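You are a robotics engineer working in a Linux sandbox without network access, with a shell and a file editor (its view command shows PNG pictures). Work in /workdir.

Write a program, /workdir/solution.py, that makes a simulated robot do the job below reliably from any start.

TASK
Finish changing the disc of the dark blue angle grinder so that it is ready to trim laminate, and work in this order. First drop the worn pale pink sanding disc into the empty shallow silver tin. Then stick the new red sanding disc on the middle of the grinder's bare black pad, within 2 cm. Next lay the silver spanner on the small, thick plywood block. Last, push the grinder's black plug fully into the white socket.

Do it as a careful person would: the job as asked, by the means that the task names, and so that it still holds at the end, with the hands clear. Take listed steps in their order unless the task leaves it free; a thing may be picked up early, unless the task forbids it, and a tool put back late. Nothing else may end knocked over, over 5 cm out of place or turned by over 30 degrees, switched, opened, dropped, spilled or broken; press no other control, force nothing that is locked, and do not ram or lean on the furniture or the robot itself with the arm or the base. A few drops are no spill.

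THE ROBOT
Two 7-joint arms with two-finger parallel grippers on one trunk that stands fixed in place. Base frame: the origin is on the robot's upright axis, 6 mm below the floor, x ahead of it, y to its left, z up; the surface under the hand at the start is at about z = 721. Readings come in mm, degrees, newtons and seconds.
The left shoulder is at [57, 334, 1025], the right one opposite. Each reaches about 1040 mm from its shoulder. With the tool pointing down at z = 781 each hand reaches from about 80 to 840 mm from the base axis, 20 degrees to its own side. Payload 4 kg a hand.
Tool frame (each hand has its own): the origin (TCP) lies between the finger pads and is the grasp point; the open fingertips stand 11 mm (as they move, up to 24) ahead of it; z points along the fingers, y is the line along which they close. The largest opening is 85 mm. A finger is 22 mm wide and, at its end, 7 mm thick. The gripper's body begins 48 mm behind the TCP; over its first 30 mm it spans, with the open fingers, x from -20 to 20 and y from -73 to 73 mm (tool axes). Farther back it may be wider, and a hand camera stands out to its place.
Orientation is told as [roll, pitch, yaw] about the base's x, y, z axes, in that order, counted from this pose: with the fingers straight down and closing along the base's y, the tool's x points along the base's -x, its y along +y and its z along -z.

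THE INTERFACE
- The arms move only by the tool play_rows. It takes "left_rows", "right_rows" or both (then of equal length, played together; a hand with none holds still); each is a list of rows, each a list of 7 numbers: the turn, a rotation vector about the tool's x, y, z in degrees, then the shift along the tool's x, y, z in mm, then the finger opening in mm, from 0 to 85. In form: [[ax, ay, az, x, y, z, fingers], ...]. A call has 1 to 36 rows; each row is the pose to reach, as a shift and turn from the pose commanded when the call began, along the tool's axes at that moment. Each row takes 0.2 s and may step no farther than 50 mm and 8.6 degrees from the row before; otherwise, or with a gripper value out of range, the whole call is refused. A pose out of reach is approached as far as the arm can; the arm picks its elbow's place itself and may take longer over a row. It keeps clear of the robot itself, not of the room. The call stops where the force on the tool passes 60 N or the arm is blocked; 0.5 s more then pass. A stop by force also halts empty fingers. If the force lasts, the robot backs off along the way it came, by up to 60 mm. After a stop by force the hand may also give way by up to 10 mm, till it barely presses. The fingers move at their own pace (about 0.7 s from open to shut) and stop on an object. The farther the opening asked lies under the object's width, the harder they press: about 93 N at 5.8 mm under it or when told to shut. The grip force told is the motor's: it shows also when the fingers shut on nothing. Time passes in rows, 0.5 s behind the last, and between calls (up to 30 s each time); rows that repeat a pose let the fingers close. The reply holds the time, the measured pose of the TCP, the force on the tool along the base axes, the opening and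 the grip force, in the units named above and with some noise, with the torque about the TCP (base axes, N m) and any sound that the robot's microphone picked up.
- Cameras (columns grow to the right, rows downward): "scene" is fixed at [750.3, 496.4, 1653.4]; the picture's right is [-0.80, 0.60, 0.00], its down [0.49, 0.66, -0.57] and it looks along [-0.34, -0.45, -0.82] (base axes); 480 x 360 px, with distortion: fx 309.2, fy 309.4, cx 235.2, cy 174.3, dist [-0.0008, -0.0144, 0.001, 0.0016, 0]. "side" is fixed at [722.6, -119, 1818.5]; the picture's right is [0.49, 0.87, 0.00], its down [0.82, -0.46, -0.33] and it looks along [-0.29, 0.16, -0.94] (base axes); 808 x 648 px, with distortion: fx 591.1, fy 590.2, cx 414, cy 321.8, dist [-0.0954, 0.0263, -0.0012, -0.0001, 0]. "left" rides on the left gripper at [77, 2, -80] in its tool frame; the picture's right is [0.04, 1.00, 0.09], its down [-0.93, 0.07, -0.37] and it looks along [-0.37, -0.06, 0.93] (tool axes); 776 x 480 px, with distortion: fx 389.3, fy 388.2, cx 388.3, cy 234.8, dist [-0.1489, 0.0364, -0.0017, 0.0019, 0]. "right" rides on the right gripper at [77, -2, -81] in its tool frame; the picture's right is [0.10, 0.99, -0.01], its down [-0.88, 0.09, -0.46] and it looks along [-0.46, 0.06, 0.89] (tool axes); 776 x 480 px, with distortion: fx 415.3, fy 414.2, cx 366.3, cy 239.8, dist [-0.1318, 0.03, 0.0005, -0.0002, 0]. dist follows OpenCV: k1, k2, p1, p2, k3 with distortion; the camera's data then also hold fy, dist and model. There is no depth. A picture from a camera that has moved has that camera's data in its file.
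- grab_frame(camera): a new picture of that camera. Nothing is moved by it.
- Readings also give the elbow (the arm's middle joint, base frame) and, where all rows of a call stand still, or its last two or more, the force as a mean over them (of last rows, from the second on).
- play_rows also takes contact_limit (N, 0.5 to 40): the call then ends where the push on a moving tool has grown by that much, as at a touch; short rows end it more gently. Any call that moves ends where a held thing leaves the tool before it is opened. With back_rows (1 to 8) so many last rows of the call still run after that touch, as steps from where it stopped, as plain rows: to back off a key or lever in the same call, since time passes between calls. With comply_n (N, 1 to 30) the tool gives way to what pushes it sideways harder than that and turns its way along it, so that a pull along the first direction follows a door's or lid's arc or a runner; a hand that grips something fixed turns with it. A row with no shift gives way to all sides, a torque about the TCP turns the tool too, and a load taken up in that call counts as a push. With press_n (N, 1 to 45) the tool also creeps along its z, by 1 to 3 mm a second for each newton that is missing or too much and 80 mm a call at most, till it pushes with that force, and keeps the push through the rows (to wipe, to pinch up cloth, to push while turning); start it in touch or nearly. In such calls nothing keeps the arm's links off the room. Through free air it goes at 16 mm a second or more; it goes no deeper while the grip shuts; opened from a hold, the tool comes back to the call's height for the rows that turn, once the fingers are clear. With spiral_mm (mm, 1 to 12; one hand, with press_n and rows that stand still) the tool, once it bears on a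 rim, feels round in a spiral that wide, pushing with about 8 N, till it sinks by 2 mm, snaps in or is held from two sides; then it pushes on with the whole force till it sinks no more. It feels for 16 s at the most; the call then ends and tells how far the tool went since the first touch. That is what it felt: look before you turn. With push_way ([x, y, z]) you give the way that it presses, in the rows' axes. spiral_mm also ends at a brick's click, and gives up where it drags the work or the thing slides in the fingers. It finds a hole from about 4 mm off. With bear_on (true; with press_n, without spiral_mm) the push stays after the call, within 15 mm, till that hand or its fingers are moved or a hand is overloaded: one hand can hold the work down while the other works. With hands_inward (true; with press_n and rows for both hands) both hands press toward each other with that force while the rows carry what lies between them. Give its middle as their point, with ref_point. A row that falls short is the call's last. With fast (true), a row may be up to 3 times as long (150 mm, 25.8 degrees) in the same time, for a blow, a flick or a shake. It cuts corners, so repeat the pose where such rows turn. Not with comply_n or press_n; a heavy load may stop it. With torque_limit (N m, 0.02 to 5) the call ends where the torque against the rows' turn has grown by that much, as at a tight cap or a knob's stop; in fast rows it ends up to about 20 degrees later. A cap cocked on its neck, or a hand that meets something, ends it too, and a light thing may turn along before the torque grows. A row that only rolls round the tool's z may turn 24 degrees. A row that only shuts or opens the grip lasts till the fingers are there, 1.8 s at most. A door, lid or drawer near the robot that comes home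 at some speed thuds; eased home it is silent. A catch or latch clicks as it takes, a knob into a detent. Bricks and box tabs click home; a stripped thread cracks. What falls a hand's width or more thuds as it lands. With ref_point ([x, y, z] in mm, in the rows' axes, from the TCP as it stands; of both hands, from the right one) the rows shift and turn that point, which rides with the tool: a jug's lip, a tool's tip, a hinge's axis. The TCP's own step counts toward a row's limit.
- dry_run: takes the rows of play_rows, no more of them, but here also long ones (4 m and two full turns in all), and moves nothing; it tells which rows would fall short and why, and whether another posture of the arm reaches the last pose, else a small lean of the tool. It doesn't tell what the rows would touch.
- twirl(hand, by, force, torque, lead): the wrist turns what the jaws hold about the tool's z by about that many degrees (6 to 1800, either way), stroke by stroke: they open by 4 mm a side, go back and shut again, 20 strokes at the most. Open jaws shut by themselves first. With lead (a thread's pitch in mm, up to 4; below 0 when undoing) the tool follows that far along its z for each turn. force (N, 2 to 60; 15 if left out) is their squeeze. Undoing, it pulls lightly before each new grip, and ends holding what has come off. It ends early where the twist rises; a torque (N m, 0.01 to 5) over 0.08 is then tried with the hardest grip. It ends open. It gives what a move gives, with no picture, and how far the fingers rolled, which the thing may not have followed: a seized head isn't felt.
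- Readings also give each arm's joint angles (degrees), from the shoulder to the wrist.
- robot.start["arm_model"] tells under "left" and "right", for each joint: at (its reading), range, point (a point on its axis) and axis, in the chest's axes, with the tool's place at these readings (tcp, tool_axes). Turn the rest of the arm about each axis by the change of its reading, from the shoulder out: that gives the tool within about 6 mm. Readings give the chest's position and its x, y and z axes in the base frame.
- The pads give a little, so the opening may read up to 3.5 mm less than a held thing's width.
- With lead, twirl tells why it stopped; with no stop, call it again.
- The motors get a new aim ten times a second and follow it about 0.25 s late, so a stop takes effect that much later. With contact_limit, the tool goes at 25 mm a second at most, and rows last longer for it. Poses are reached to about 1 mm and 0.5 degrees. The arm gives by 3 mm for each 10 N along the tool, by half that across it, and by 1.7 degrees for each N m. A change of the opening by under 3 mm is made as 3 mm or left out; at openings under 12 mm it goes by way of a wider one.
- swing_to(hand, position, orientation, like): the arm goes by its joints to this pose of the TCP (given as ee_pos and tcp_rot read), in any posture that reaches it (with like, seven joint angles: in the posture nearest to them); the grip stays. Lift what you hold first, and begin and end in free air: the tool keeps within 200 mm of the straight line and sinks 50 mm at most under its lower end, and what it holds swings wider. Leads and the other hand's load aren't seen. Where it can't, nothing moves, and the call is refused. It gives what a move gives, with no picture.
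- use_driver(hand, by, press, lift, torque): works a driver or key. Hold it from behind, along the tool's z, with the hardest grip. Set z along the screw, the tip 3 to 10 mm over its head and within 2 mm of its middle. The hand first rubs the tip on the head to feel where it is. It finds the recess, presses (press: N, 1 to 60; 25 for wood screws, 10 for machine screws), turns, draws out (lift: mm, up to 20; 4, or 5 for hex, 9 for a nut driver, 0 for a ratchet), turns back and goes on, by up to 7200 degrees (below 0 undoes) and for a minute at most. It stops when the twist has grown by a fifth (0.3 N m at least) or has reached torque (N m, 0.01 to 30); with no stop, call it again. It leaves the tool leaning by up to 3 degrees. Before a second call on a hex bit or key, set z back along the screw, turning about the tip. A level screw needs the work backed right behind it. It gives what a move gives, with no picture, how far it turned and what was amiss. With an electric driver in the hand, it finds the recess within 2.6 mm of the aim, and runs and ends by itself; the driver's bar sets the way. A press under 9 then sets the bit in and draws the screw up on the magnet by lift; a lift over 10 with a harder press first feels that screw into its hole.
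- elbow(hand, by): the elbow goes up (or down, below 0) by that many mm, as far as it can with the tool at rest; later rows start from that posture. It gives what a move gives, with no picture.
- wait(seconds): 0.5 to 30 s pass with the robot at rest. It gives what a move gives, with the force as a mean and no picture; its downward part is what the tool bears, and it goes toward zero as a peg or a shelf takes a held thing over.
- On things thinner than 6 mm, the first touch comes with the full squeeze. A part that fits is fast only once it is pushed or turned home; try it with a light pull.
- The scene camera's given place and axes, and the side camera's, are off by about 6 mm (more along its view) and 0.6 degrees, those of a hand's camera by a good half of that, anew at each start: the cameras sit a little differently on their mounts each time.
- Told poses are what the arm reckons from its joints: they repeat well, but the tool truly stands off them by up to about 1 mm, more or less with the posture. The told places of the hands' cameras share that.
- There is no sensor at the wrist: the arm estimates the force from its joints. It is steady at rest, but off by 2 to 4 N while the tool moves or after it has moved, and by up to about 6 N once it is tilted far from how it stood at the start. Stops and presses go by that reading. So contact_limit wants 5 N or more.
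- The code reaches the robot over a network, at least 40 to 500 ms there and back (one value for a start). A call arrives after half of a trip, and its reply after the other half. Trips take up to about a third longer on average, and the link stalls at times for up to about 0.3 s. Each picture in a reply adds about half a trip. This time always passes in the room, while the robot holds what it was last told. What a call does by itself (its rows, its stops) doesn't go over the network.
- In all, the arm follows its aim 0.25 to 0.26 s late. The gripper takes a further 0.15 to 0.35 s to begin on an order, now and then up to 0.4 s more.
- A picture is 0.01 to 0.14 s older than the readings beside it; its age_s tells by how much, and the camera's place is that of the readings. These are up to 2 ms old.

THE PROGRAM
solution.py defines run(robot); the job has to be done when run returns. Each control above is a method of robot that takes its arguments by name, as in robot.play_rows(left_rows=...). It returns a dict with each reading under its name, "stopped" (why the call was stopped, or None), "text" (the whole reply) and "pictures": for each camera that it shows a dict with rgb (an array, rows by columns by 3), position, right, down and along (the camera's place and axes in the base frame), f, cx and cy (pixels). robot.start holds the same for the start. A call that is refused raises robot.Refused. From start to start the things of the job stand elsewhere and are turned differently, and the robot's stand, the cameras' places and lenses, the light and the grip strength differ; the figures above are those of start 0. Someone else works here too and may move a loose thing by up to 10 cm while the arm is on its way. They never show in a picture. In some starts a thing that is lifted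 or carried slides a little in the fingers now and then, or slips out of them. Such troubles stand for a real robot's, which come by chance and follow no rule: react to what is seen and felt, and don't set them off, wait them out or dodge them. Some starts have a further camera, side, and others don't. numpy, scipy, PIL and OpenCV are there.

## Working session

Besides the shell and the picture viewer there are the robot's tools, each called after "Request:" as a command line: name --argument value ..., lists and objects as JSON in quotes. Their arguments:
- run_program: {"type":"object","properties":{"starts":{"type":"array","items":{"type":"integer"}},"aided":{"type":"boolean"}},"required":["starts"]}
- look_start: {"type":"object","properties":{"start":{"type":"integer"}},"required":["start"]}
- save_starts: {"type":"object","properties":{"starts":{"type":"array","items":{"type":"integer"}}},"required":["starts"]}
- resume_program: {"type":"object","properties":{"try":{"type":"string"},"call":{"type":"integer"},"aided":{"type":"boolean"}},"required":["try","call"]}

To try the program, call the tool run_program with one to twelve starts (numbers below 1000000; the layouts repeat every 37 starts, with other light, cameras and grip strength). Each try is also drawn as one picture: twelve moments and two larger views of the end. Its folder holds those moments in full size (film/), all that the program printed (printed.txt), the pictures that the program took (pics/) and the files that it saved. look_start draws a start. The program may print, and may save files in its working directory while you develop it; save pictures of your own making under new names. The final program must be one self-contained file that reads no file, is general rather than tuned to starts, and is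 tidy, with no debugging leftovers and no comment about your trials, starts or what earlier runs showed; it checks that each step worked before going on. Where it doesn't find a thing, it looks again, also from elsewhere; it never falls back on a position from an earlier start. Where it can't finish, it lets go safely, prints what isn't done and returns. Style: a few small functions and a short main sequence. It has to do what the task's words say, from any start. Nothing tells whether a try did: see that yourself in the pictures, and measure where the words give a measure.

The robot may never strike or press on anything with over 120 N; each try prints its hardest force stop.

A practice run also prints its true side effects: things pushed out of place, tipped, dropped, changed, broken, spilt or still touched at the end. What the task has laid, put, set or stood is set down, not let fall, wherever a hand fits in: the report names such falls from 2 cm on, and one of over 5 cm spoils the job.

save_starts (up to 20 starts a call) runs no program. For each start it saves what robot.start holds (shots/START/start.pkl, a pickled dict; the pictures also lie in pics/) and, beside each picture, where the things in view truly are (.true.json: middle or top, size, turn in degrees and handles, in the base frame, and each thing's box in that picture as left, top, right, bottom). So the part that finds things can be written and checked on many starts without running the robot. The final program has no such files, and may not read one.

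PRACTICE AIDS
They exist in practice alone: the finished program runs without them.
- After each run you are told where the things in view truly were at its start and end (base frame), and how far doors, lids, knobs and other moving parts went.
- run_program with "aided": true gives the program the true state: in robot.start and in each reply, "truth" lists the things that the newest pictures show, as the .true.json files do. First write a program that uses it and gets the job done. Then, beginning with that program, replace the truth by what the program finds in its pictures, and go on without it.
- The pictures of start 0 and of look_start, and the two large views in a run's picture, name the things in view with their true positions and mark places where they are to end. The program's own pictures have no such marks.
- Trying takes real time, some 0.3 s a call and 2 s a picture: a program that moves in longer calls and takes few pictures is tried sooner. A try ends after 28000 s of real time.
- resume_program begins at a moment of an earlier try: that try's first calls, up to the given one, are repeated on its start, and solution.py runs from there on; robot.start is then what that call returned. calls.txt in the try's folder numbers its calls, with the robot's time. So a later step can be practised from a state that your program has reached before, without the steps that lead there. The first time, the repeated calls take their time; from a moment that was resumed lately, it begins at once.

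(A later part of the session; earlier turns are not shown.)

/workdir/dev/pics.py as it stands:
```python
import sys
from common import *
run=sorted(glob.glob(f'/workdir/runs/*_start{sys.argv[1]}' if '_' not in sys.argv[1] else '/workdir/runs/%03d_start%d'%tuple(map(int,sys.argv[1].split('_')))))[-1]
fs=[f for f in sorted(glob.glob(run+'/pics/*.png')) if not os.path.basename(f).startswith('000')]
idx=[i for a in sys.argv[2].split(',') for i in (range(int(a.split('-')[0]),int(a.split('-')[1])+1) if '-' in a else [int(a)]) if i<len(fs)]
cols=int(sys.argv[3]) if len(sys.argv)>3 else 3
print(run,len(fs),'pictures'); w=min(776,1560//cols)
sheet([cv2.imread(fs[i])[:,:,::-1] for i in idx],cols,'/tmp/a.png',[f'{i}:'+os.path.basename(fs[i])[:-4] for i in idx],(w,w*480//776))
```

View /tmp/a.png

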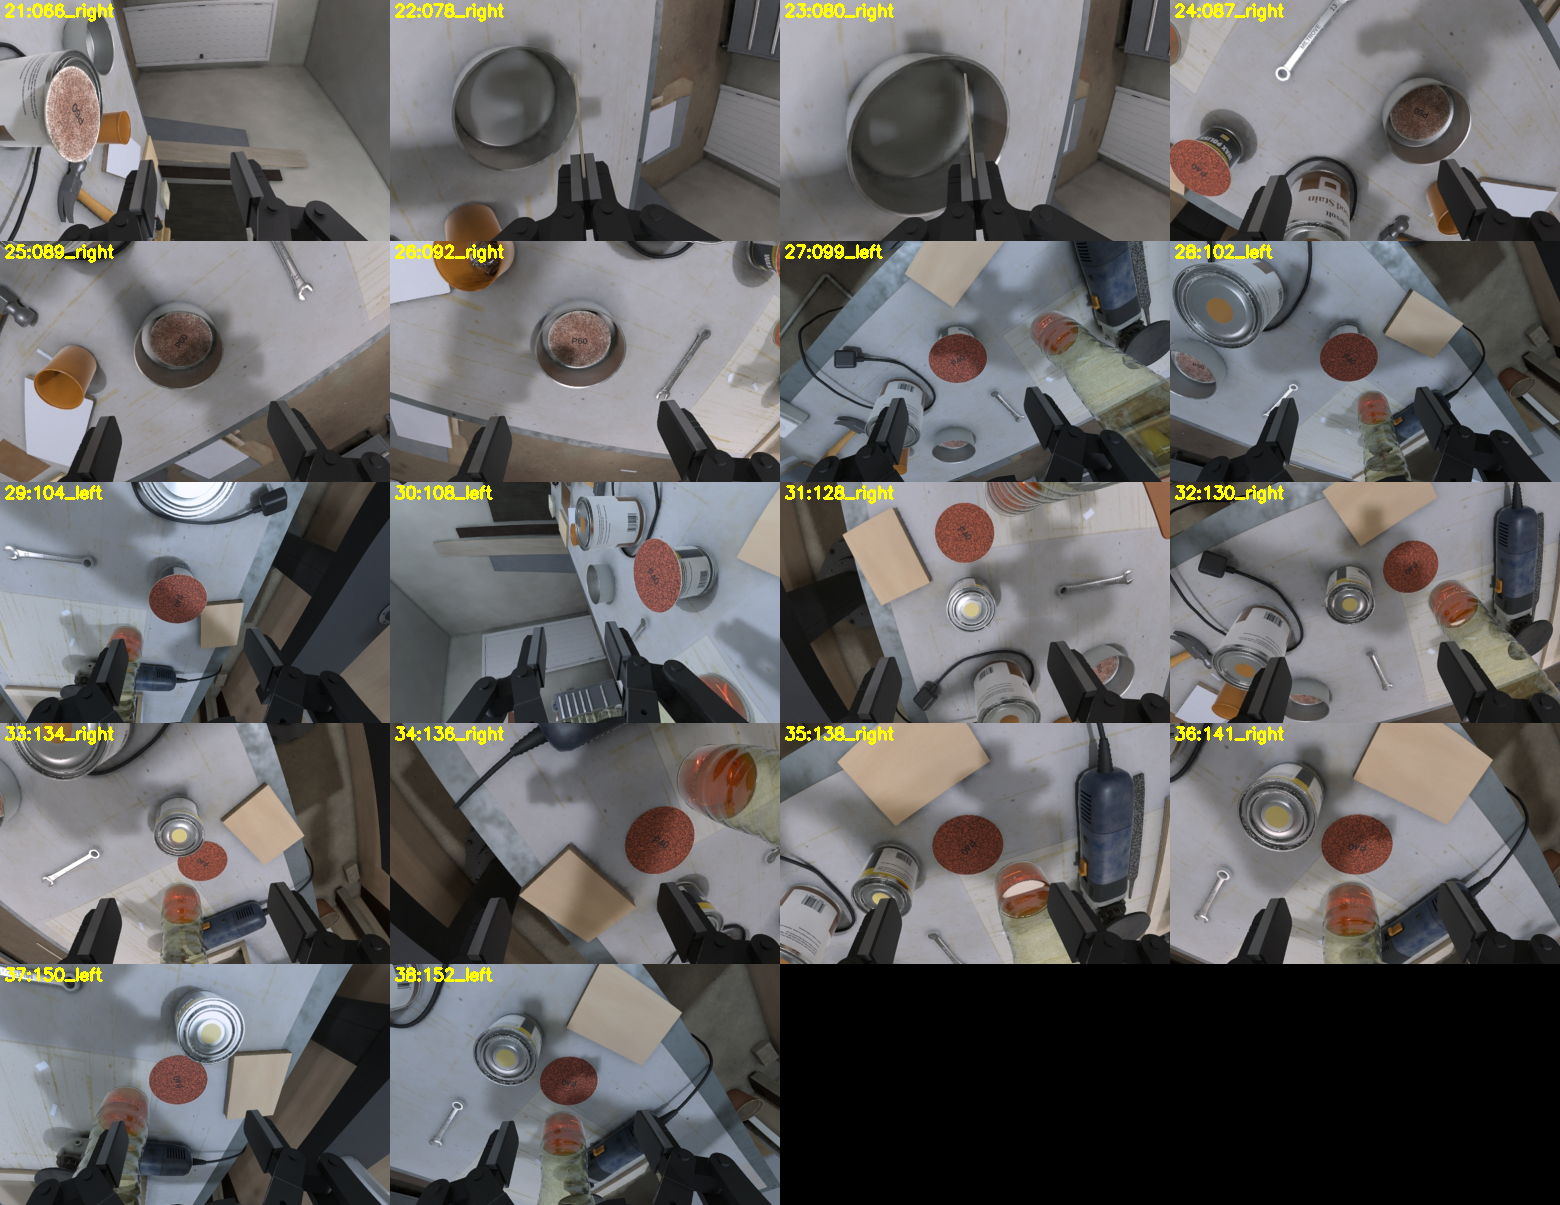

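```bash
cd /workdir && python3 dev/build.py && cat src/b_view.py src/c_find.py
```

```text
1324 lines


# ---------------------------------------------------------------- pictures

class View:
    """A picture from a hand's camera. Its colours are kept as logarithms
    against the white of the bench: lightness, redness and yellowness."""

    def __init__(self, arm, picture):
        self.arm = arm
        self.lens = np.array([[picture["f"], 0, picture["cx"]], [0, picture.get("fy", picture["f"]), picture["cy"]], UP])
        self.distortion = np.array(picture.get("dist", np.zeros(5)), float)
        self.told = np.array(picture["position"]), np.c_[picture["right"], picture["down"], picture["along"]]
        self.correct(arm.camera_error)
        self.grey = cv2.cvtColor(picture["rgb"], cv2.COLOR_RGB2GRAY)
        self.free = np.pad(np.ones_like(self.grey, np.float32)[3:-3, 3:-3], 3)
        self.hide_gripper(arm)
        logs = np.log(cv2.GaussianBlur(picture["rgb"].astype(np.float32), (0, 0), 0.7) + 15)
        unclipped = (self.free > 0) & (picture["rgb"].max(2) < 250)
        white = np.median(logs[unclipped & (self.grey >= np.percentile(self.grey[unclipped], 75))], 0)
        logs = np.minimum(logs - white, np.log(np.float32(270)) - white.max())
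        self.colour = logs @ np.float32([[1 / 3, 1, 0], [1 / 3, -1, 1], [1 / 3, 0, -1]])

    def correct(self, error):
        place, axes = self.told
        self.place, self.axes = place + axes @ error[:3], axes @ turn(error[3:])

    def hide_gripper(self, arm):
        jaw = arm.width / 2
        tip = np.interp(arm.width, [40, 65, WIDE], [TIP, 20, 11]) + 5
        for side in (1, -1):
            outline = [(jaw - 4, tip), (jaw + 14, tip), (78, -45), (78, -62), (0, -62), (jaw - 4, -30)]
            corners = np.array([[x, side * y, z] for y, z in outline for x in (-17, 17)])
            self.hide(arm.pose[:3] + corners @ axes_of(arm.pose).T)

    def hide(self, corners):
        cv2.fillConvexPoly(self.free, cv2.convexHull(self.project(corners).astype(np.int32)), 0)

    def without(self, posts):
        """The view with what lies behind these upright cylinders left out."""
        view = copy.copy(self)
        view.free = self.free.copy()
        for x, y, foot, top, radius in posts:
            rim = radius * heading(np.arange(0, 360, 20)) + [x, y, 0]
            view.hide(np.r_[rim + foot * UP, rim + top * UP])
        return view

    def project(self, points):
        seen = (points - self.place) @ self.axes
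        x, y = np.moveaxis(seen[..., :2] / seen[..., 2:].clip(1), -1, 0).clip(-3, 3)
        k1, k2, p1, p2, k3 = self.distortion
        r = x * x + y * y
        gain = 1 + r * (k1 + r * (k2 + r * k3)) + 2 * p1 * y + 2 * p2 * x
        return np.stack([x * gain + p2 * r, y * gain + p1 * r], -1) * self.lens.diagonal()[:2] + self.lens[:2, 2]

    def rays(self, pixels):
        flat = cv2.undistortPointsIter(np.reshape(pixels, (-1, 1, 2)).astype(float), self.lens, self.distortion,
                                       None, None, (cv2.TERM_CRITERIA_COUNT, 20, 0))[:, 0]
        return unit(np.c_[flat, np.ones(len(flat))] @ self.axes.T)

    def sample(self, points):
        """Colours at a grid of points in the room, and whether the picture shows them."""
        pixels = self.project(points).astype(np.float32)
        return (cv2.remap(self.colour, pixels, None, cv2.INTER_LINEAR, borderMode=cv2.BORDER_REPLICATE),
                cv2.remap(self.free, pixels, None, cv2.INTER_NEAREST))


def crossing(view_a, pixels_a, view_b, pixels_b):
    """Where pairs of sight lines come nearest, and by how much they miss each other."""
    a, b, base = view_a.rays(pixels_a), view_b.rays(pixels_b), view_b.place - view_a.place
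    normal = np.cross(a, b)
    depth = (np.cross(base, b) * normal).sum(1) / (normal * normal).sum(1)
    return view_a.place + a * depth[:, None], unit(normal) @ base


def calibrate(views, arms):
    """Correct the cameras' mounts by the marks that the views share; give the height of the bench."""
    sift, pairs = cv2.SIFT_create(1500, contrastThreshold=0.008), []
    marks = [(view, *sift.detectAndCompute(view.grey, view.free.astype(np.uint8))) for view in views]
    for (a, keys_a, looks_a), (b, keys_b, looks_b) in itertools.combinations(marks, 2):
        pixels = np.array([(keys_a[m.queryIdx].pt, keys_b[m.trainIdx].pt)
                           for m, rival in cv2.BFMatcher().knnMatch(looks_a, looks_b, k=2)
                           if m.distance < 0.75 * rival.distance])
        if len(pixels):
            points, miss = crossing(a, pixels[:, 0], b, pixels[:, 1])
            sound = (np.abs(miss) < 15) & (np.abs(points - [600, 0, 800]) < [350, 700, 250]).all(1)
            if sound.sum() >= 10:
                pairs.append((a, pixels[sound, 0], b, pixels[sound, 1]))

    def misses(errors):
        for arm, error in zip(arms, errors.reshape(-1, 6)):
            arm.camera_error = error * [3, 3, 6, 0.3, 0.3, 0.3]
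        for view in views:
            view.correct(view.arm.camera_error)
        return np.concatenate([crossing(*pair)[1] for pair in pairs] + [np.repeat(errors / 10, 100)])

    misses(optimize.least_squares(misses, np.zeros(6 * len(arms)), loss="cauchy", f_scale=0.7, max_nfev=25).x)
    points = np.concatenate([crossing(*pair)[0] for pair in pairs])
    _, cell, crowd = np.unique(points[:, :2] // 50, axis=0, return_inverse=True, return_counts=True)
    area, levels = np.histogram(points[:, 2], np.arange(550, 1050, 0.5), weights=1 / (crowd[cell] + 3))
    return levels[ndimage.gaussian_filter1d(area, 3).argmax()]


# ---------------------------------------------------------- finding things

def ring(radius, x=0.0, count=48):
    """An outline: rows of a point and the direction of the edge there."""
    angles = np.arange(count) * 360 / count
    return np.c_[radius * heading(angles) + [x, 0, 0], heading(angles + 90)]


def sides(length, width, count=12, taper=0.0):
    """The two long sides of an oblong."""
    return np.array([[x * length, side * (width + x * taper) / 2, 0, -side, 0, 0]
                     for side in (1, -1) for x in np.linspace(-0.45, 0.45, count)])


def oblong(length, width):
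    return np.r_[sides(length, width), sides(width, length)[:, [1, 0, 2, 4, 3, 5]] * [1, 1, 1, 1, -1, 1]]


@dataclass(eq=False)
class Kind:
    """How a thing's top looks."""
    name: str
    height: float           # over the bench, as a rule
    outline: np.ndarray
    period: int             # the outline repeats after this turn
    inset: float            # the colour holds this far inside the outline
    colour: tuple
    spread: tuple
    least: float = 0.3      # share of the outline that has to be seen
    beyond: object = None   # edges that must not be there
    parts: int = 1          # so many equal parts of the outline must each be there
    solid: object = None    # gives the outline of a thing that is not flat


WORN = Kind("worn disc", 118, ring(49), 0, 15, (-0.35, 0.22, 0.09), (0.5, 0.12, 0.12), 0.38)
NEW = Kind("new disc", 72, ring(49), 0, 15, (-0.65, 0.55, 0.08), (0.5, 0.2, 0.2), 0.45)
PAD = Kind("grinder pad", 100, ring(48), 0, 15, (-1.1, 0, 0.02), (0.55, 0.1, 0.1))
TIN = Kind("shallow tin", 51, ring(60), 0, 15, (-0.45, 0, 0.02), (0.5, 0.1, 0.1), 0.22)
TUB = Kind("screw tub", 76, ring(35), 0, 10, (-0.9, 0.45, 0.62), (0.6, 0.25, 0.3), 0)
BLOCK = Kind("plywood block", 18, oblong(136, 97), 180, 15, (-0.1, 0.11, 0.16), (0.45, 0.08, 0.09))
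SPANNER_ENDS = np.r_[ring(10.3, -75, 15)[2:-1], ring(6, -75, 10), ring(14, 70.5, 16)[np.r_[-6:-1, 2:7]]]
SPANNER = Kind("spanner", 4, np.r_[SPANNER_ENDS, sides(115, 13.4, 16, taper=4.5)], 360, 0,
               (-0.3, 0.07, 0.08), (0.9, 0.22, 0.25), 0.28, beyond=np.r_[sides(240, 13, 2), sides(270, 13, 2)], parts=2)
SOCKET = Kind("socket", 43, np.r_[oblong(83, 83), ring(2.9, -9.6, 12), ring(2.9, 9.6, 12)],
              180, 12, (0.05, 0, 0), (0.6, 0.12, 0.12))
BOTTLE = Kind("glue bottle", 8, ring(38), 0, 22, (-0.6, 0.42, 0.12), (0.5, 0.25, 0.2), 0)
GRINDER = Kind("grinder", 40, oblong(170, 58), 180, 22, (-1, -0.07, -0.1), (0.6, 0.12, 0.12), 0)


class Thing(namedtuple("Thing", "kind place axes scale support", defaults=[0])):
    """A thing as found; support is the share of its outline that the best views show."""

    @property
    def radius(self):
        return self.scale * np.linalg.norm(self.kind.outline[:, :2], axis=1).max()

    def outline(self, eye=np.full(3, 999)):
        """Points of its outline as seen from the eye, and the directions of the edge there."""
        rows = self.kind.solid((eye - self.place) @ self.axes / self.scale) if self.kind.solid else self.kind.outline
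        return self.place + self.scale * rows[:, :3] @ self.axes.T, rows[:, 3:] @ self.axes.T

    def post(self, foot=0):
        return [*self.place[:2], foot, self.place[2], self.radius]

    def into_tool(self, pose):
        return self._replace(place=(self.place - pose[:3]) @ axes_of(pose), axes=axes_of(pose).T @ self.axes)

    def from_tool(self, pose):
        return self._replace(place=pose[:3] + axes_of(pose) @ self.place, axes=axes_of(pose) @ self.axes)


def apart(a, b):
    """The level distance between two things."""
    return np.linalg.norm((a.place - b.place)[:2])


def likeness(colours, kind):
    return np.exp(-0.5 * (((colours - np.float32(kind.colour)) / np.float32(kind.spread)) ** 2).sum(-1) ** 2)


def level_grid(centre, reach, z, pitch=2.0):
    x, y = np.mgrid[-reach[0]:reach[0]:pitch, -reach[1]:reach[1]:pitch]
    return np.dstack([x + centre[0], y + centre[1], np.full_like(x, z)])


def overlay(views, grid, kind):
    """Lay the views on a level grid: the edges that they agree on (as doubled angles), and the kind's colour."""
    edges, colour, seen = 0, 0, 0
    for view in views:
        colours, free = view.sample(grid)
        slope = cv2.Sobel(colours, -1, 0, 1) + 1j * cv2.Sobel(colours, -1, 1, 0)
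        edge = slope ** 2 @ np.float32([1, 2, 2])
        edges += free * edge / (np.abs(edge) + 0.08)
        colour += free * likeness(colours, kind)
        seen += free
    return edges / (seen + 0.5), cv2.erode(colour / (seen + 0.1), np.ones((7, 7)))


def search(kind, views, centre, reach, heights, size, count=3, spacing=25):
    """The few places, with turn and scale, where the views best show the kind's outline round its colour."""
    leeway = [0.95, 1, 1.05] if kind in (PLUG, SPANNER) else [1]
    scales = np.multiply(size, leeway) if size else [0.92, 0.96, 1, 1.05, 1.1]
    grids = [level_grid(centre, reach, z) for z in heights]
    rows, columns, margin = *grids[0].shape[:2], 90
    best, guesses, which = np.zeros((rows, columns), np.float32), [], np.zeros((rows, columns), int)

    def under(padded, points):
        return (padded[i:i + rows, j:j + columns] for i, j, _ in np.rint(margin + points / 2).astype(int))

    def agreement(outline):
        ways = (outline[:, 3:] @ axes.T @ [1, -1j, 0]).tolist()
        return ((layer * -way ** 2).real for layer, way in zip(under(edges, scale * outline[:, :3] @ axes.T), ways))

    inside = kind.outline[::2, :3] + kind.inset * np.cross(UP, kind.outline[::2, 3:])
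    for grid in grids:
        edges, colour = (np.pad(layer, margin) for layer in overlay(views, grid, kind))
        colour = np.log(colour + 0.03)
        for scale, yaw in itertools.product(scales, np.arange(0, kind.period or 1, 5)):
            axes = turn(UP * yaw)
            score = np.exp(sum(under(colour, scale * inside @ axes.T)) / len(inside))
            for part in np.split(kind.outline, kind.parts):
                score *= (sum(agreement(part)) / len(part)).clip(0.01) ** (1 / kind.parts)
            if kind.beyond is not None:
                score *= 1 - (sum(agreement(kind.beyond)) / len(kind.beyond)).clip(0)
            which[score > best], best = len(guesses), np.maximum(best, score)
            guesses.append((grid, axes, scale))
    for _ in range(count):
        i, j = np.unravel_index(best.argmax(), best.shape)
        grid, axes, scale = guesses[which[i, j]]
        yield Thing(kind, grid[i, j], axes, scale, best[i, j])
        best[max(i - spacing, 0):i + spacing, max(j - spacing, 0):j + spacing] = 0


def trace_edges(thing, view, reach):
    """Points of the thing's outline, their outward ways, how far along these an edge lies, and its strength."""
    points, along = thing.outline(view.place)
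    outward = unit(np.cross(along, view.place - points))
    pixel = np.linalg.norm(view.place - thing.place) / view.lens[0, 0]
    reach = max(reach, 2 * pixel)
    offsets = np.arange(-int(4 * reach / pixel) - 4, int(4 * reach / pixel) + 5) * pixel / 4
    across = points[:, None] + outward[:, None] * offsets[:, None]
    strips = [view.sample(across + along[:, None] * shift) for shift in ([0] if thing.kind.solid else range(-2, 3))]
    colours, free = (np.mean(layers, 0) for layers in zip(*strips))
    rise, offsets = colours[:, 8:] - colours[:, :-8], offsets[4:-4]
    if thing.kind.solid:
        strength = rise[..., 0].clip(0) * (colours[:, :-8, 0] < -0.6)
    else:
        strength = np.sqrt(rise ** 2 @ [1, 2, 2])
    strength *= free.min(1, keepdims=True) * (strength == ndimage.maximum_filter1d(strength, 3, mode="constant", cval=9))
    peak = (strength * np.exp(-(offsets / reach) ** 2)).argmax(1)
    strength = strength[np.arange(len(peak)), peak] ** 2
    return points, outward / pixel, offsets[peak] / pixel, strength / (strength + 0.005)


def fit(thing, views, slack, reaches=(6, 4, 3, 2, 1)):
    """Move a thing till its outline lies on the views' edges. slack: how far its place (mm),
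    its turn (degrees) and its scale may be off."""
    slack = np.r_[slack[:3], np.radians(slack[3:6]), slack[6]]
    moved = np.zeros(7)
    for reach in reaches:
        points, outward, offset, strength = map(np.array, zip(*[trace_edges(thing, view, reach) for view in views]))
        lever = points - thing.place
        rates = np.dstack([outward, np.cross(lever, outward), (lever * outward).sum(2)]) * slack
        step = np.zeros(7)
        for tolerance in (reach, reach / 2, 0.7):
            weight = strength / (1 + ((offset - rates @ step) / max(tolerance, 0.7)) ** 2)
            step = np.linalg.solve(np.einsum("vn,vni,vnj", weight, rates, rates) + 10 * np.eye(7),
                                   np.einsum("vn,vni", weight * offset, rates) - 10 * moved)
        moved += step
        shares = np.sort((strength * (np.abs(offset - rates @ step) < 1.2)).mean(1))
        step = step * slack
        thing = Thing(thing.kind, thing.place + step[:3], turn(np.degrees(step[3:6])) @ thing.axes,
                      thing.scale * (1 + step[6]), shares[-3:].mean())
    return thing
```

Request:
run_program --starts '[144,145,146]'

```text
start 144: the program ran to its end; ended at 197 s after 82 calls; force stops 0; side effects: none; picture: runs/062_start144/film.png
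truly, at the start (base frame, mm): used sanding disc middle [530.0, -159.0, 831.0], turned 85.0 degrees; shallow tin middle [682.0, -178.0, 741.0], turned 83.0 degrees; new coarse disc middle [537.0, 28.0, 788.0], turned 85.0 degrees; grinder pad face top [737.0, 297.0, 813.0], turned 85.0 degrees; spanner middle [643.0, -24.0, 720.0], turned 53.0 degrees; plywood block middle [420.0, 33.0, 725.0], turned -78.0 degrees; grinder plug middle [347.0, -57.0, 736.0], turned -96.0 degrees; socket middle [369.0, -440.0, 747.0], turned 85.0 degrees; glue spreader middle [685.0, 132.0, 996.0], turned 158.0 degrees; claw hammer middle [536.0, -455.0, 731.0], turned 92.0 degrees; amber screw tub middle [689.0, -306.0, 755.0], turned 52.0 degrees; laminate chip middle [629.0, -373.0, 717.0], turned -164.0 degrees; wood stain tin middle [551.0, -156.0, 773.0], turned 85.0 degrees; cut-off glue bottle middle [685.0, 132.0, 856.0], turned 133.0 degrees; small wax polish tin middle [537.0, 28.0, 752.0], turned 85.0 degrees; white drawer front middle [733.0, -497.0, 724.0], turned 117.0 degrees
truly, at the end (base frame, mm): used sanding disc middle [530.0, -159.0, 831.0], turned 85.0 degrees; shallow tin middle [682.0, -178.0, 741.0], turned 83.0 degrees; new coarse disc middle [537.0, 28.0, 788.0], turned 85.0 degrees; grinder pad face top [737.0, 297.0, 813.0], turned 85.0 degrees; spanner middle [643.0, -24.0, 720.0], turned 53.0 degrees; plywood block middle [420.0, 33.0, 725.0], turned -78.0 degrees; grinder plug middle [347.0, -57.0, 736.0], turned -96.0 degrees; socket middle [369.0, -440.0, 747.0], turned 85.0 degrees; claw hammer middle [536.0, -455.0, 731.0], turned 92.0 degrees
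truly, parts that move: grinder switch slides from 0 (shut) to 11 (open) mm: 0 at the start, 0 to 0 on the way, 0 at the end; grinder pad turns from 0 (shut) to 360 (open) degrees: 0 at the start, 0 to 0 on the way, 0 at the end
Not done: finding the things, worn disc into the tin, new disc onto the pad, spanner onto the block, plug into the socket (the plug is not to be seen).

start 145: the program ran to its end; ended at 535 s after 200 calls; force stops 0; side effects: none; picture: runs/062_start145/film.png
truly, at the start (base frame, mm): used sanding disc middle [529.0, -202.0, 832.0], turned 85.0 degrees; shallow tin middle [766.0, -244.0, 742.0], turned 68.0 degrees; new coarse disc middle [537.0, -13.0, 788.0], turned 85.0 degrees; grinder pad face top [740.0, 256.0, 814.0], turned 85.0 degrees; spanner middle [773.0, -48.0, 720.0], turned -4.0 degrees; plywood block middle [423.0, 89.0, 725.0], turned 100.0 degrees; grinder plug middle [404.0, -187.0, 738.0], turned 137.0 degrees; socket middle [364.0, -483.0, 747.0], turned 85.0 degrees; glue spreader middle [638.0, 140.0, 997.0], turned 110.0 degrees; cut-off glue bottle middle [638.0, 140.0, 856.0], turned 85.0 degrees; claw hammer middle [530.0, -499.0, 731.0], turned 92.0 degrees; amber screw tub middle [674.0, -392.0, 755.0], turned 79.0 degrees; laminate chip middle [624.0, -420.0, 717.0], turned -176.0 degrees; wood stain tin middle [549.0, -198.0, 774.0], turned 85.0 degrees; grinder switch middle [643.0, 232.0, 746.0], slid to 0.0 (shut 0.0, open 11.0); small wax polish tin middle [537.0, -13.0, 752.0], turned 85.0 degrees
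truly, at the end (base frame, mm): used sanding disc middle [767.0, -245.0, 721.0], turned 107.0 degrees; shallow tin middle [766.0, -244.0, 742.0], turned 68.0 degrees; new coarse disc middle [588.0, 74.0, 717.0], turned 103.0 degrees; grinder pad face top [740.0, 256.0, 814.0], turned 85.0 degrees; spanner middle [773.0, -48.0, 720.0], turned -4.0 degrees; plywood block middle [423.0, 89.0, 725.0], turned 100.0 degrees; grinder plug middle [404.0, -187.0, 738.0], turned 137.0 degrees; socket middle [364.0, -483.0, 747.0], turned 85.0 degrees; glue spreader middle [638.0, 140.0, 997.0], turned 110.0 degrees; claw hammer middle [530.0, -499.0, 731.0], turned 92.0 degrees
truly, parts that move: grinder switch slides from 0 (shut) to 11 (open) mm: 0 at the start, 0 to 0 on the way, 0 at the end; grinder pad turns from 0 (shut) to 360 (open) degrees: -0 at the start, -0 to -0 on the way, -0 at the end
new disc the left arm has no free way there
new disc there is no hold for the fingers
new disc there is no hold for the fingers
new disc there is no hold for the fingers
new disc there is no hold for the fingers
new disc there is no hold for the fingers
new disc there is no hold for the fingers
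new disc there is no hold for the fingers
Not done: new disc onto the pad, spanner onto the block, plug into the socket (the new disc did not get there).

start 146: the program ran to its end; ended at 167 s after 82 calls; force stops 0; side effects: none; picture: runs/062_start146/film.png
truly, at the start (base frame, mm): used sanding disc middle [499.0, -199.0, 907.0], turned 88.0 degrees; shallow tin middle [749.0, -230.0, 809.0], turned 42.0 degrees; new coarse disc middle [498.0, 6.0, 860.0], turned 88.0 degrees; grinder pad face top [706.0, 309.0, 888.0], turned 88.0 degrees; spanner middle [705.0, 5.0, 786.0], turned -101.0 degrees; plywood block middle [401.0, 175.0, 791.0], turned 18.0 degrees; grinder plug middle [471.0, -310.0, 805.0], turned -36.0 degrees; socket middle [335.0, -515.0, 816.0], turned 88.0 degrees; glue spreader middle [662.0, 131.0, 1047.0], turned 69.0 degrees; cut-off glue bottle middle [662.0, 131.0, 914.0], turned 44.0 degrees; small wax polish tin middle [498.0, 6.0, 821.0], turned 88.0 degrees; wood stain tin middle [522.0, -195.0, 844.0], turned 88.0 degrees; grinder cord middle [374.0, 205.0, 791.0]; grinder switch middle [601.0, 278.0, 814.0], slid to 0.0 (shut 0.0, open 12.0); angle grinder middle [578.0, 314.0, 821.0], turned -2.0 degrees; grinder pad middle [706.0, 309.0, 882.0], turned to 0.0 degrees (shut 0.0, open 360.0)
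truly, at the end (base frame, mm): used sanding disc middle [499.0, -199.0, 907.0], turned 88.0 degrees; shallow tin middle [749.0, -230.0, 809.0], turned 42.0 degrees; new coarse disc middle [498.0, 6.0, 860.0], turned 88.0 degrees; grinder pad face top [706.0, 309.0, 888.0], turned 88.0 degrees; spanner middle [705.0, 5.0, 786.0], turned -101.0 degrees; plywood block middle [401.0, 175.0, 791.0], turned 18.0 degrees; grinder plug middle [471.0, -310.0, 805.0], turned -36.0 degrees; socket middle [335.0, -515.0, 816.0], turned 88.0 degrees; claw hammer middle [517.0, -524.0, 798.0], turned 95.0 degrees; angle grinder middle [578.0, 314.0, 821.0], turned -2.0 degrees; laminate chip middle [628.0, -416.0, 783.0], turned -164.0 degrees; flat file middle [636.0, 396.0, 784.0], turned -179.0 degrees; grinder pad middle [706.0, 309.0, 882.0], turned to 0.0 degrees (shut 0.0, open 360.0); wood stain tin middle [522.0, -195.0, 844.0], turned 88.0 degrees; grinder switch middle [601.0, 278.0, 814.0], slid to 0.0 (shut 0.0, open 12.0); glue spreader middle [662.0, 131.0, 1047.0], turned 69.0 degrees
truly, parts that move: grinder switch slides from 0 (shut) to 12 (open) mm: 0 at the start, 0 to 0 on the way, 0 at the end; grinder pad turns from 0 (shut) to 360 (open) degrees: 0 at the start, 0 to 0 on the way, 0 at the end
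Not done: finding the things, worn disc into the tin, new disc onto the pad, spanner onto the block, plug into the socket (the socket is not to be seen).
```

```bash
cd /workdir && for s in 144 146; do echo == $s; grep -E "find (plug|socket|grinder pad)" runs/062_start$s/log.txt | cut -c1-110; done; echo == 145; grep -vE "find spanner" runs/062_start145/log.txt | sed -n '1,/TROUBLE/p' | cut -c1-130 | (head -14; echo ...; tail -12); cat dev/lab.py | tail -22; cd dev; python3 pics.py 62_144 2,3,10,11,12,29 3
```

```text
== 144
   78 c42 p18 find grinder pad 18 [736.7 297.1 810.8] 0.61 0.91 scale 1.00
   78 c42 p18 find socket 18 [ 368.7 -440.7  756.6] 0.63 0.86 scale 0.96
   78 c42 p18 find plug 18 [ 607.7 -206.3  731.5] 0.08 0.25 scale 1.00
   78 c42 p18 find plug 18 [676.4 281.  742.1] 0.07 0.37 scale 0.99
   78 c42 p18 find plug 18 [309.7 -67.1 742. ] 0.06 0.31 scale 1.00
  158 c78 p36 find grinder pad 36 [736.6 297.3 810.9] 0.63 0.97 scale 1.00
  158 c78 p36 find socket 36 [ 368.5 -440.7  757.1] 0.69 0.94 scale 0.96
  158 c78 p36 find plug 36 [ 600.7 -203.1  727.5] 0.09 0.29 scale 1.01
  158 c78 p36 find plug 36 [675.6 282.2 744.4] 0.07 0.46 scale 1.00
  158 c78 p36 find plug 36 [310.1 -65.1 751.7] 0.06 0.39 scale 1.00
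== 146
   61 c42 p18 find grinder pad 18 [706.9 309.  885.8] 0.55 0.85 scale 1.09
   61 c42 p18 find socket 18 [ 362.7 -605.5  820.3] 0.17 0.24 scale 0.94
   61 c42 p18 find socket 18 [ 580.4 -610.7  819.3] 0.14 0.24 scale 1.10
   61 c42 p18 find socket 18 [404.4 555.8 818. ] 0.13 0.26 scale 0.92
  127 c78 p36 find grinder pad 36 [707.2 309.1 885.6] 0.61 0.97 scale 1.09
  127 c78 p36 find socket 36 [ 363.6 -607.4  820.4] 0.19 0.29 scale 0.97
  127 c78 p36 find socket 36 [ 581.2 -614.   818.2] 0.15 0.29 scale 1.09
  127 c78 p36 find socket 36 [404.8 556.3 817.1] 0.15 0.27 scale 0.90
== 145
   84 c42 p18 find grinder pad 18 [741.8 256.7 811. ] 0.45 0.97 scale 1.00
   84 c42 p18 find grinder 18 [585.8 271.3 757.7] 0.19 0.59 scale 0.99
   84 c42 p18 find worn disc 18 [ 528.8 -201.3  831.6] 0.62 0.88 scale 1.00
   84 c42 p18 stand [ 546. -198.  831.]
   84 c42 p18 find new disc 18 [537.1 -12.5 787.6] 0.85 0.99 scale 0.97
   84 c42 p18 stand [537. -12. 788.]
   84 c42 p18 find shallow tin 18 [ 766.3 -243.7  763.6] 0.51 0.92 scale 1.00
   84 c42 p18 find screw tub 18 [ 674.9 -392.   792.2] 0.54 0.99 scale 1.00
   84 c42 p18 find glue bottle 18 [638.1 141.1 723.6] 0.30 0.62 scale 0.93
   84 c42 p18 find plywood block 18 [423.6  89.2 731.9] 0.75 0.92 scale 0.97
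   84 c42 p18 holes -0.78 0.16
   84 c42 p18 find socket 18 [ 363.4 -483.   755.6] 0.66 0.87 scale 0.97
   84 c42 p18 flips [(np.float64(0.74), np.float32(0.96), np.float32(0.075)), (np.float64(-0.77), np.float32(0.93), np.float32(0.0
   84 c42 p18 find plug 18 [ 402.7 -180.3  744.8] 0.41 0.96 scale 1.00
...
def draw(v,f,half=55,out=240,rgb=None):
    u,w=v.project(f.place); h=half*v.lens[0,0]/((f.place-v.place)@v.axes[:,2]); k=out/(2*h)
    im=cv2.warpAffine(v.rgb,np.array([[k,0,out/2-k*u],[0,k,out/2-k*w]]),(out,out),flags=cv2.INTER_CUBIC)
    P,_,off,st=trace_edges(f,v,1)
    for p,o,a in zip((v.project(P)-[u,w])*k+out/2,off,st): cv2.circle(im,(int(p[0]+.5),int(p[1]+.5)),1,(0,255,0) if a>.5 and abs(o)<1.2 else (255,0,0),-1)
    return im
def rundir(r):
    return sorted(glob.glob(f'/workdir/runs/*_start{r}' if '_' not in str(r) else '/workdir/runs/%03d_start%d'%tuple(map(int,r.split('_')))))[-1]
def meta(r): return pickle.load(open(rundir(r)+'/meta.pkl','rb'))
def rviews(r,idx=None):
    run=rundir(r); S=meta(r)
    fs=[f for f in sorted(glob.glob(run+'/pics/*.png'),key=lambda f:int(os.path.basename(f).split('_')[0])) if not os.path.basename(f).startswith('000')]
    V=[]
    for i in (range(len(S)) if idx is None else idx):
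        p=S[i]; a=FA(p['hand']); a.pose=p['pose']; a.width=p['width']
        a.camera_error=next((q['err'] for q in S[i:] if q['hand']==p['hand'] and q['bench']),p['err'])
        p['rgb']=cv2.imread(fs[i])[:,:,::-1].copy(); v=View(a,p); v.rgb=p['rgb']; v.truth=p['truth']; v.pose=p['pose']; v.pic=p; v.i=i; V.append(v)
    return V
def rect(v,place,axes,half,pitch):
    y,x=np.mgrid[half[1]:-half[1]:-pitch,-half[0]:half[0]:pitch]
    P=place+x[...,None]*axes[:,0]+y[...,None]*axes[:,1]
    return cv2.remap(v.rgb,v.project(P).astype(np.float32),None,cv2.INTER_CUBIC)
/workdir/runs/062_start144 36 pictures
```

View /tmp/a.png

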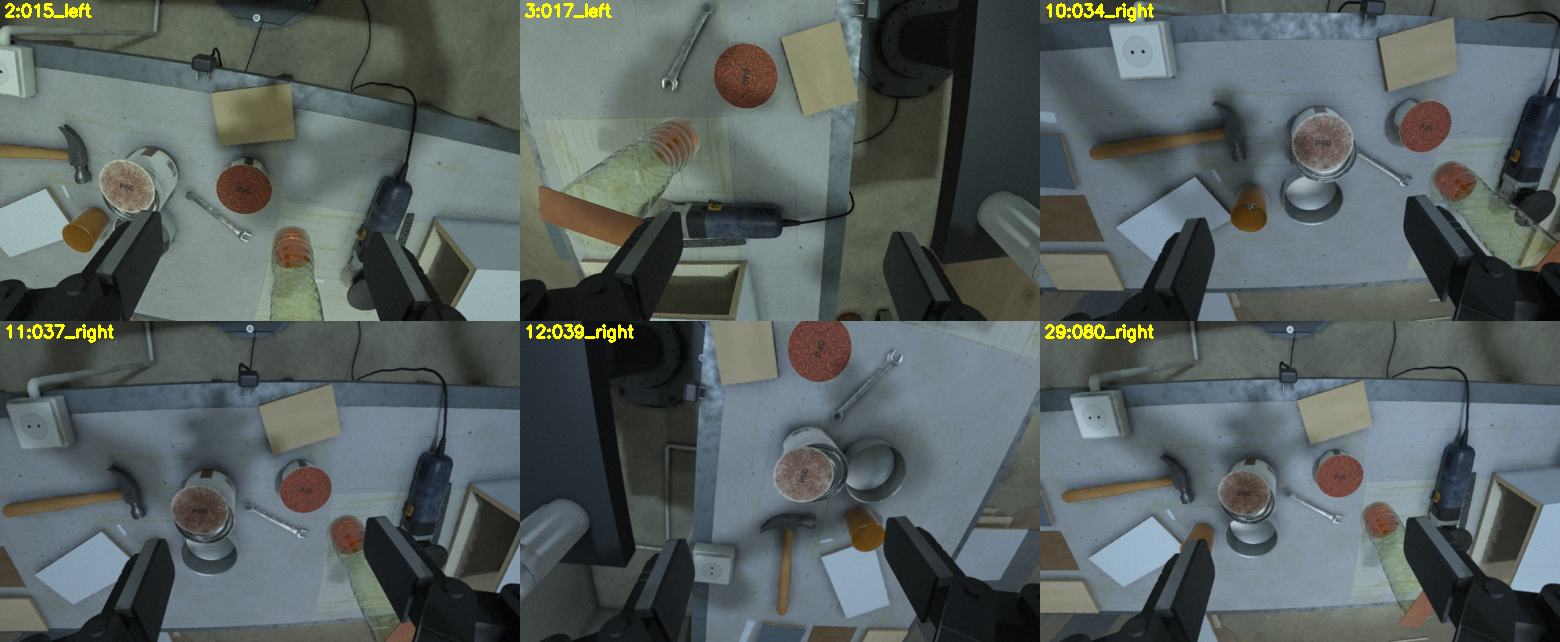

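```bash
cd /workdir/dev; python3 pics.py 62_146 9,10,12,16,17,27 3; sed -n 12,40p lab.py | head -20; cat common.py; ls; ls ../data | wc -l; ls ../runs/*/meta.pkl | wc -l
```

```text
/workdir/runs/062_start146 36 pictures
    cf=f'/workdir/data/{s}.cal'; c=pickle.load(open(cf,'rb')) if cal and os.path.exists(cf) else None
    for p in S:
        a=arms[p['hand']]; a.pose=p['pose']; a.width=p['width']; p['rgb']=cv2.imdecode(p['png'],1)
        if c: a.camera_error=c[p['hand']]
        v=View(a,p); v.tag=p['tag']; v.rgb=p['rgb']; v.truth=p['truth']; v.pose=p['pose']; v.pic=p; V.append(v)
    sv=[v for v in V if v.tag=='survey']
    if not c:
        z=calibrate(sv,list(arms.values())); c={h:a.camera_error for h,a in arms.items()}; c['z']=z; pickle.dump(c,open(cf,'wb'))
        for v in V: v.correct(v.arm.camera_error)
    return sv,V,sv[-1].truth,c['z']
def top(t): return np.array(t['top'] if 'top' in t else [*t['centre'][:2],t['foot_top_z'][1]],float)
def posts(T,z,skip=()):
    P=[]
    for n in ('used sanding disc','new coarse disc','shallow tin','wood stain tin','small wax polish tin','cut-off glue bottle'):
        if n in T and n not in skip: t=T[n]; P.append([*t['centre'][:2],t['foot_top_z'][0],t['foot_top_z'][1],t['size'][0]/2+3])
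    return P
def draw(v,f,half=55,out=240,rgb=None):
    u,w=v.project(f.place); h=half*v.lens[0,0]/((f.place-v.place)@v.axes[:,2]); k=out/(2*h)
    im=cv2.warpAffine(v.rgb,np.array([[k,0,out/2-k*u],[0,k,out/2-k*w]]),(out,out),flags=cv2.INTER_CUBIC)
    P,_,off,st=trace_edges(f,v,1)
import pickle, json, glob, os, numpy as np, cv2
def load(s):
    d=pickle.load(open(f'/workdir/shots/{s}/start.pkl','rb'))
    T={}
    for f in glob.glob(f'/workdir/shots/{s}/pics/*.true.json'):
        for t in json.load(open(f))['things']:
            T.setdefault(t['name'],t)
    return d,T
def starts():
    return sorted(int(os.path.basename(p)) for p in glob.glob('/workdir/shots/*'))
def sheet(ims,cols,path,labels=None,size=None):
    if size is None: size=(ims[0].shape[1],ims[0].shape[0])
    out=[]
    for i,im in enumerate(ims):
        im=cv2.resize(im,size,interpolation=cv2.INTER_AREA if im.shape[1]>size[0] else cv2.INTER_CUBIC).copy()
        if im.ndim==2: im=np.dstack([im]*3)
        if labels is not None: cv2.putText(im,str(labels[i]),(4,16),cv2.FONT_HERSHEY_SIMPLEX,0.55,(255,255,0),2)
        out.append(im)
    while len(out)%cols: out.append(np.zeros_like(out[0]))
    rows=[np.hstack(out[i:i+cols]) for i in range(0,len(out),cols)]
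    cv2.imwrite(path,np.vstack(rows)[:,:,::-1])
def proj(p,P):
    P=np.atleast_2d(np.asarray(P,float))-p['position']
    x=P@p['right']; y=P@p['down']; z=P@p['along']
    x=x/z;y=y/z; k1,k2,p1,p2,k3=p['dist']; r=x*x+y*y
    s=1+k1*r+k2*r*r+k3*r**3
    return np.c_[p['f']*(x*s+2*p1*x*y+p2*(r+2*x*x))+p['cx'], p['fy']*(y*s+p1*(r+2*y*y)+2*p2*x*y)+p['cy']]
def crop(p,P,half_mm,out=200):
    u,v=proj(p,P)[0]; z=(np.array(P)-p['position'])@p['along']; h=half_mm*p['f']/z
    s=out/(2*h); M=np.array([[s,0,out/2-s*u],[0,s,out/2-s*v]])
    return cv2.warpAffine(p['rgb'],M,(out,out),flags=cv2.INTER_CUBIC)
def ray(p,uv):
    K=np.array([[p['f'],0,p['cx']],[0,p['fy'],p['cy']],[0,0,1]])
    n=cv2.undistortPointsIter(np.array(uv,float).reshape(-1,1,2),K,np.array(p['dist'],float),None,None,(3,50,1e-9))[:,0]
    d=n[:,:1]*p['right']+n[:,1:]*p['down']+p['along']; return d/np.linalg.norm(d,axis=1)[:,None]
def tri(obs):
    A=np.zeros((3,3));b=np.zeros(3)
    for p,uv in obs:
        d=ray(p,uv)[0]; M=np.eye(3)-np.outer(d,d); A+=M; b+=M@p['position']
    return np.linalg.solve(A,b)
def onz(p,uv,z):
    d=ray(p,uv); return p['position']+d*((z-p['position'][2])/d[:,2:])
aux0.py
base0.py
build.py
c1.py
common.py
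e1.py
e2.py
e3.py
e4.py
e5.py
e6.py
e7.py
ed.py
fake.py
ff.sh
fs.sh
fs2.sh
hand.py
keep.sh
kin0.py
lab.py
lg.sh
logging.txt
p1.py
p10.py
p11.py
p12.py
p13.py
p2.py
p3.py
p4.py
p5.py
p6.py
p7.py
p8.py
p9.py
pics.py
q.sh
q1.py
q2.py
q3.py
q4.py
q5.py
q6.py
q7.py
q8.py
resume.py
t1.py
t2.py
t3.py
t4.py
t5.py
t6.py
t7.py
t8.py
t_127.py
t_pad.py
t_roll.py
t_s2.py
t_sp.py
t_sp2.py
t_sp3.py
t_stuck.py
v1.py
v2.py
v3.py
x_survey.txt
45
102
```

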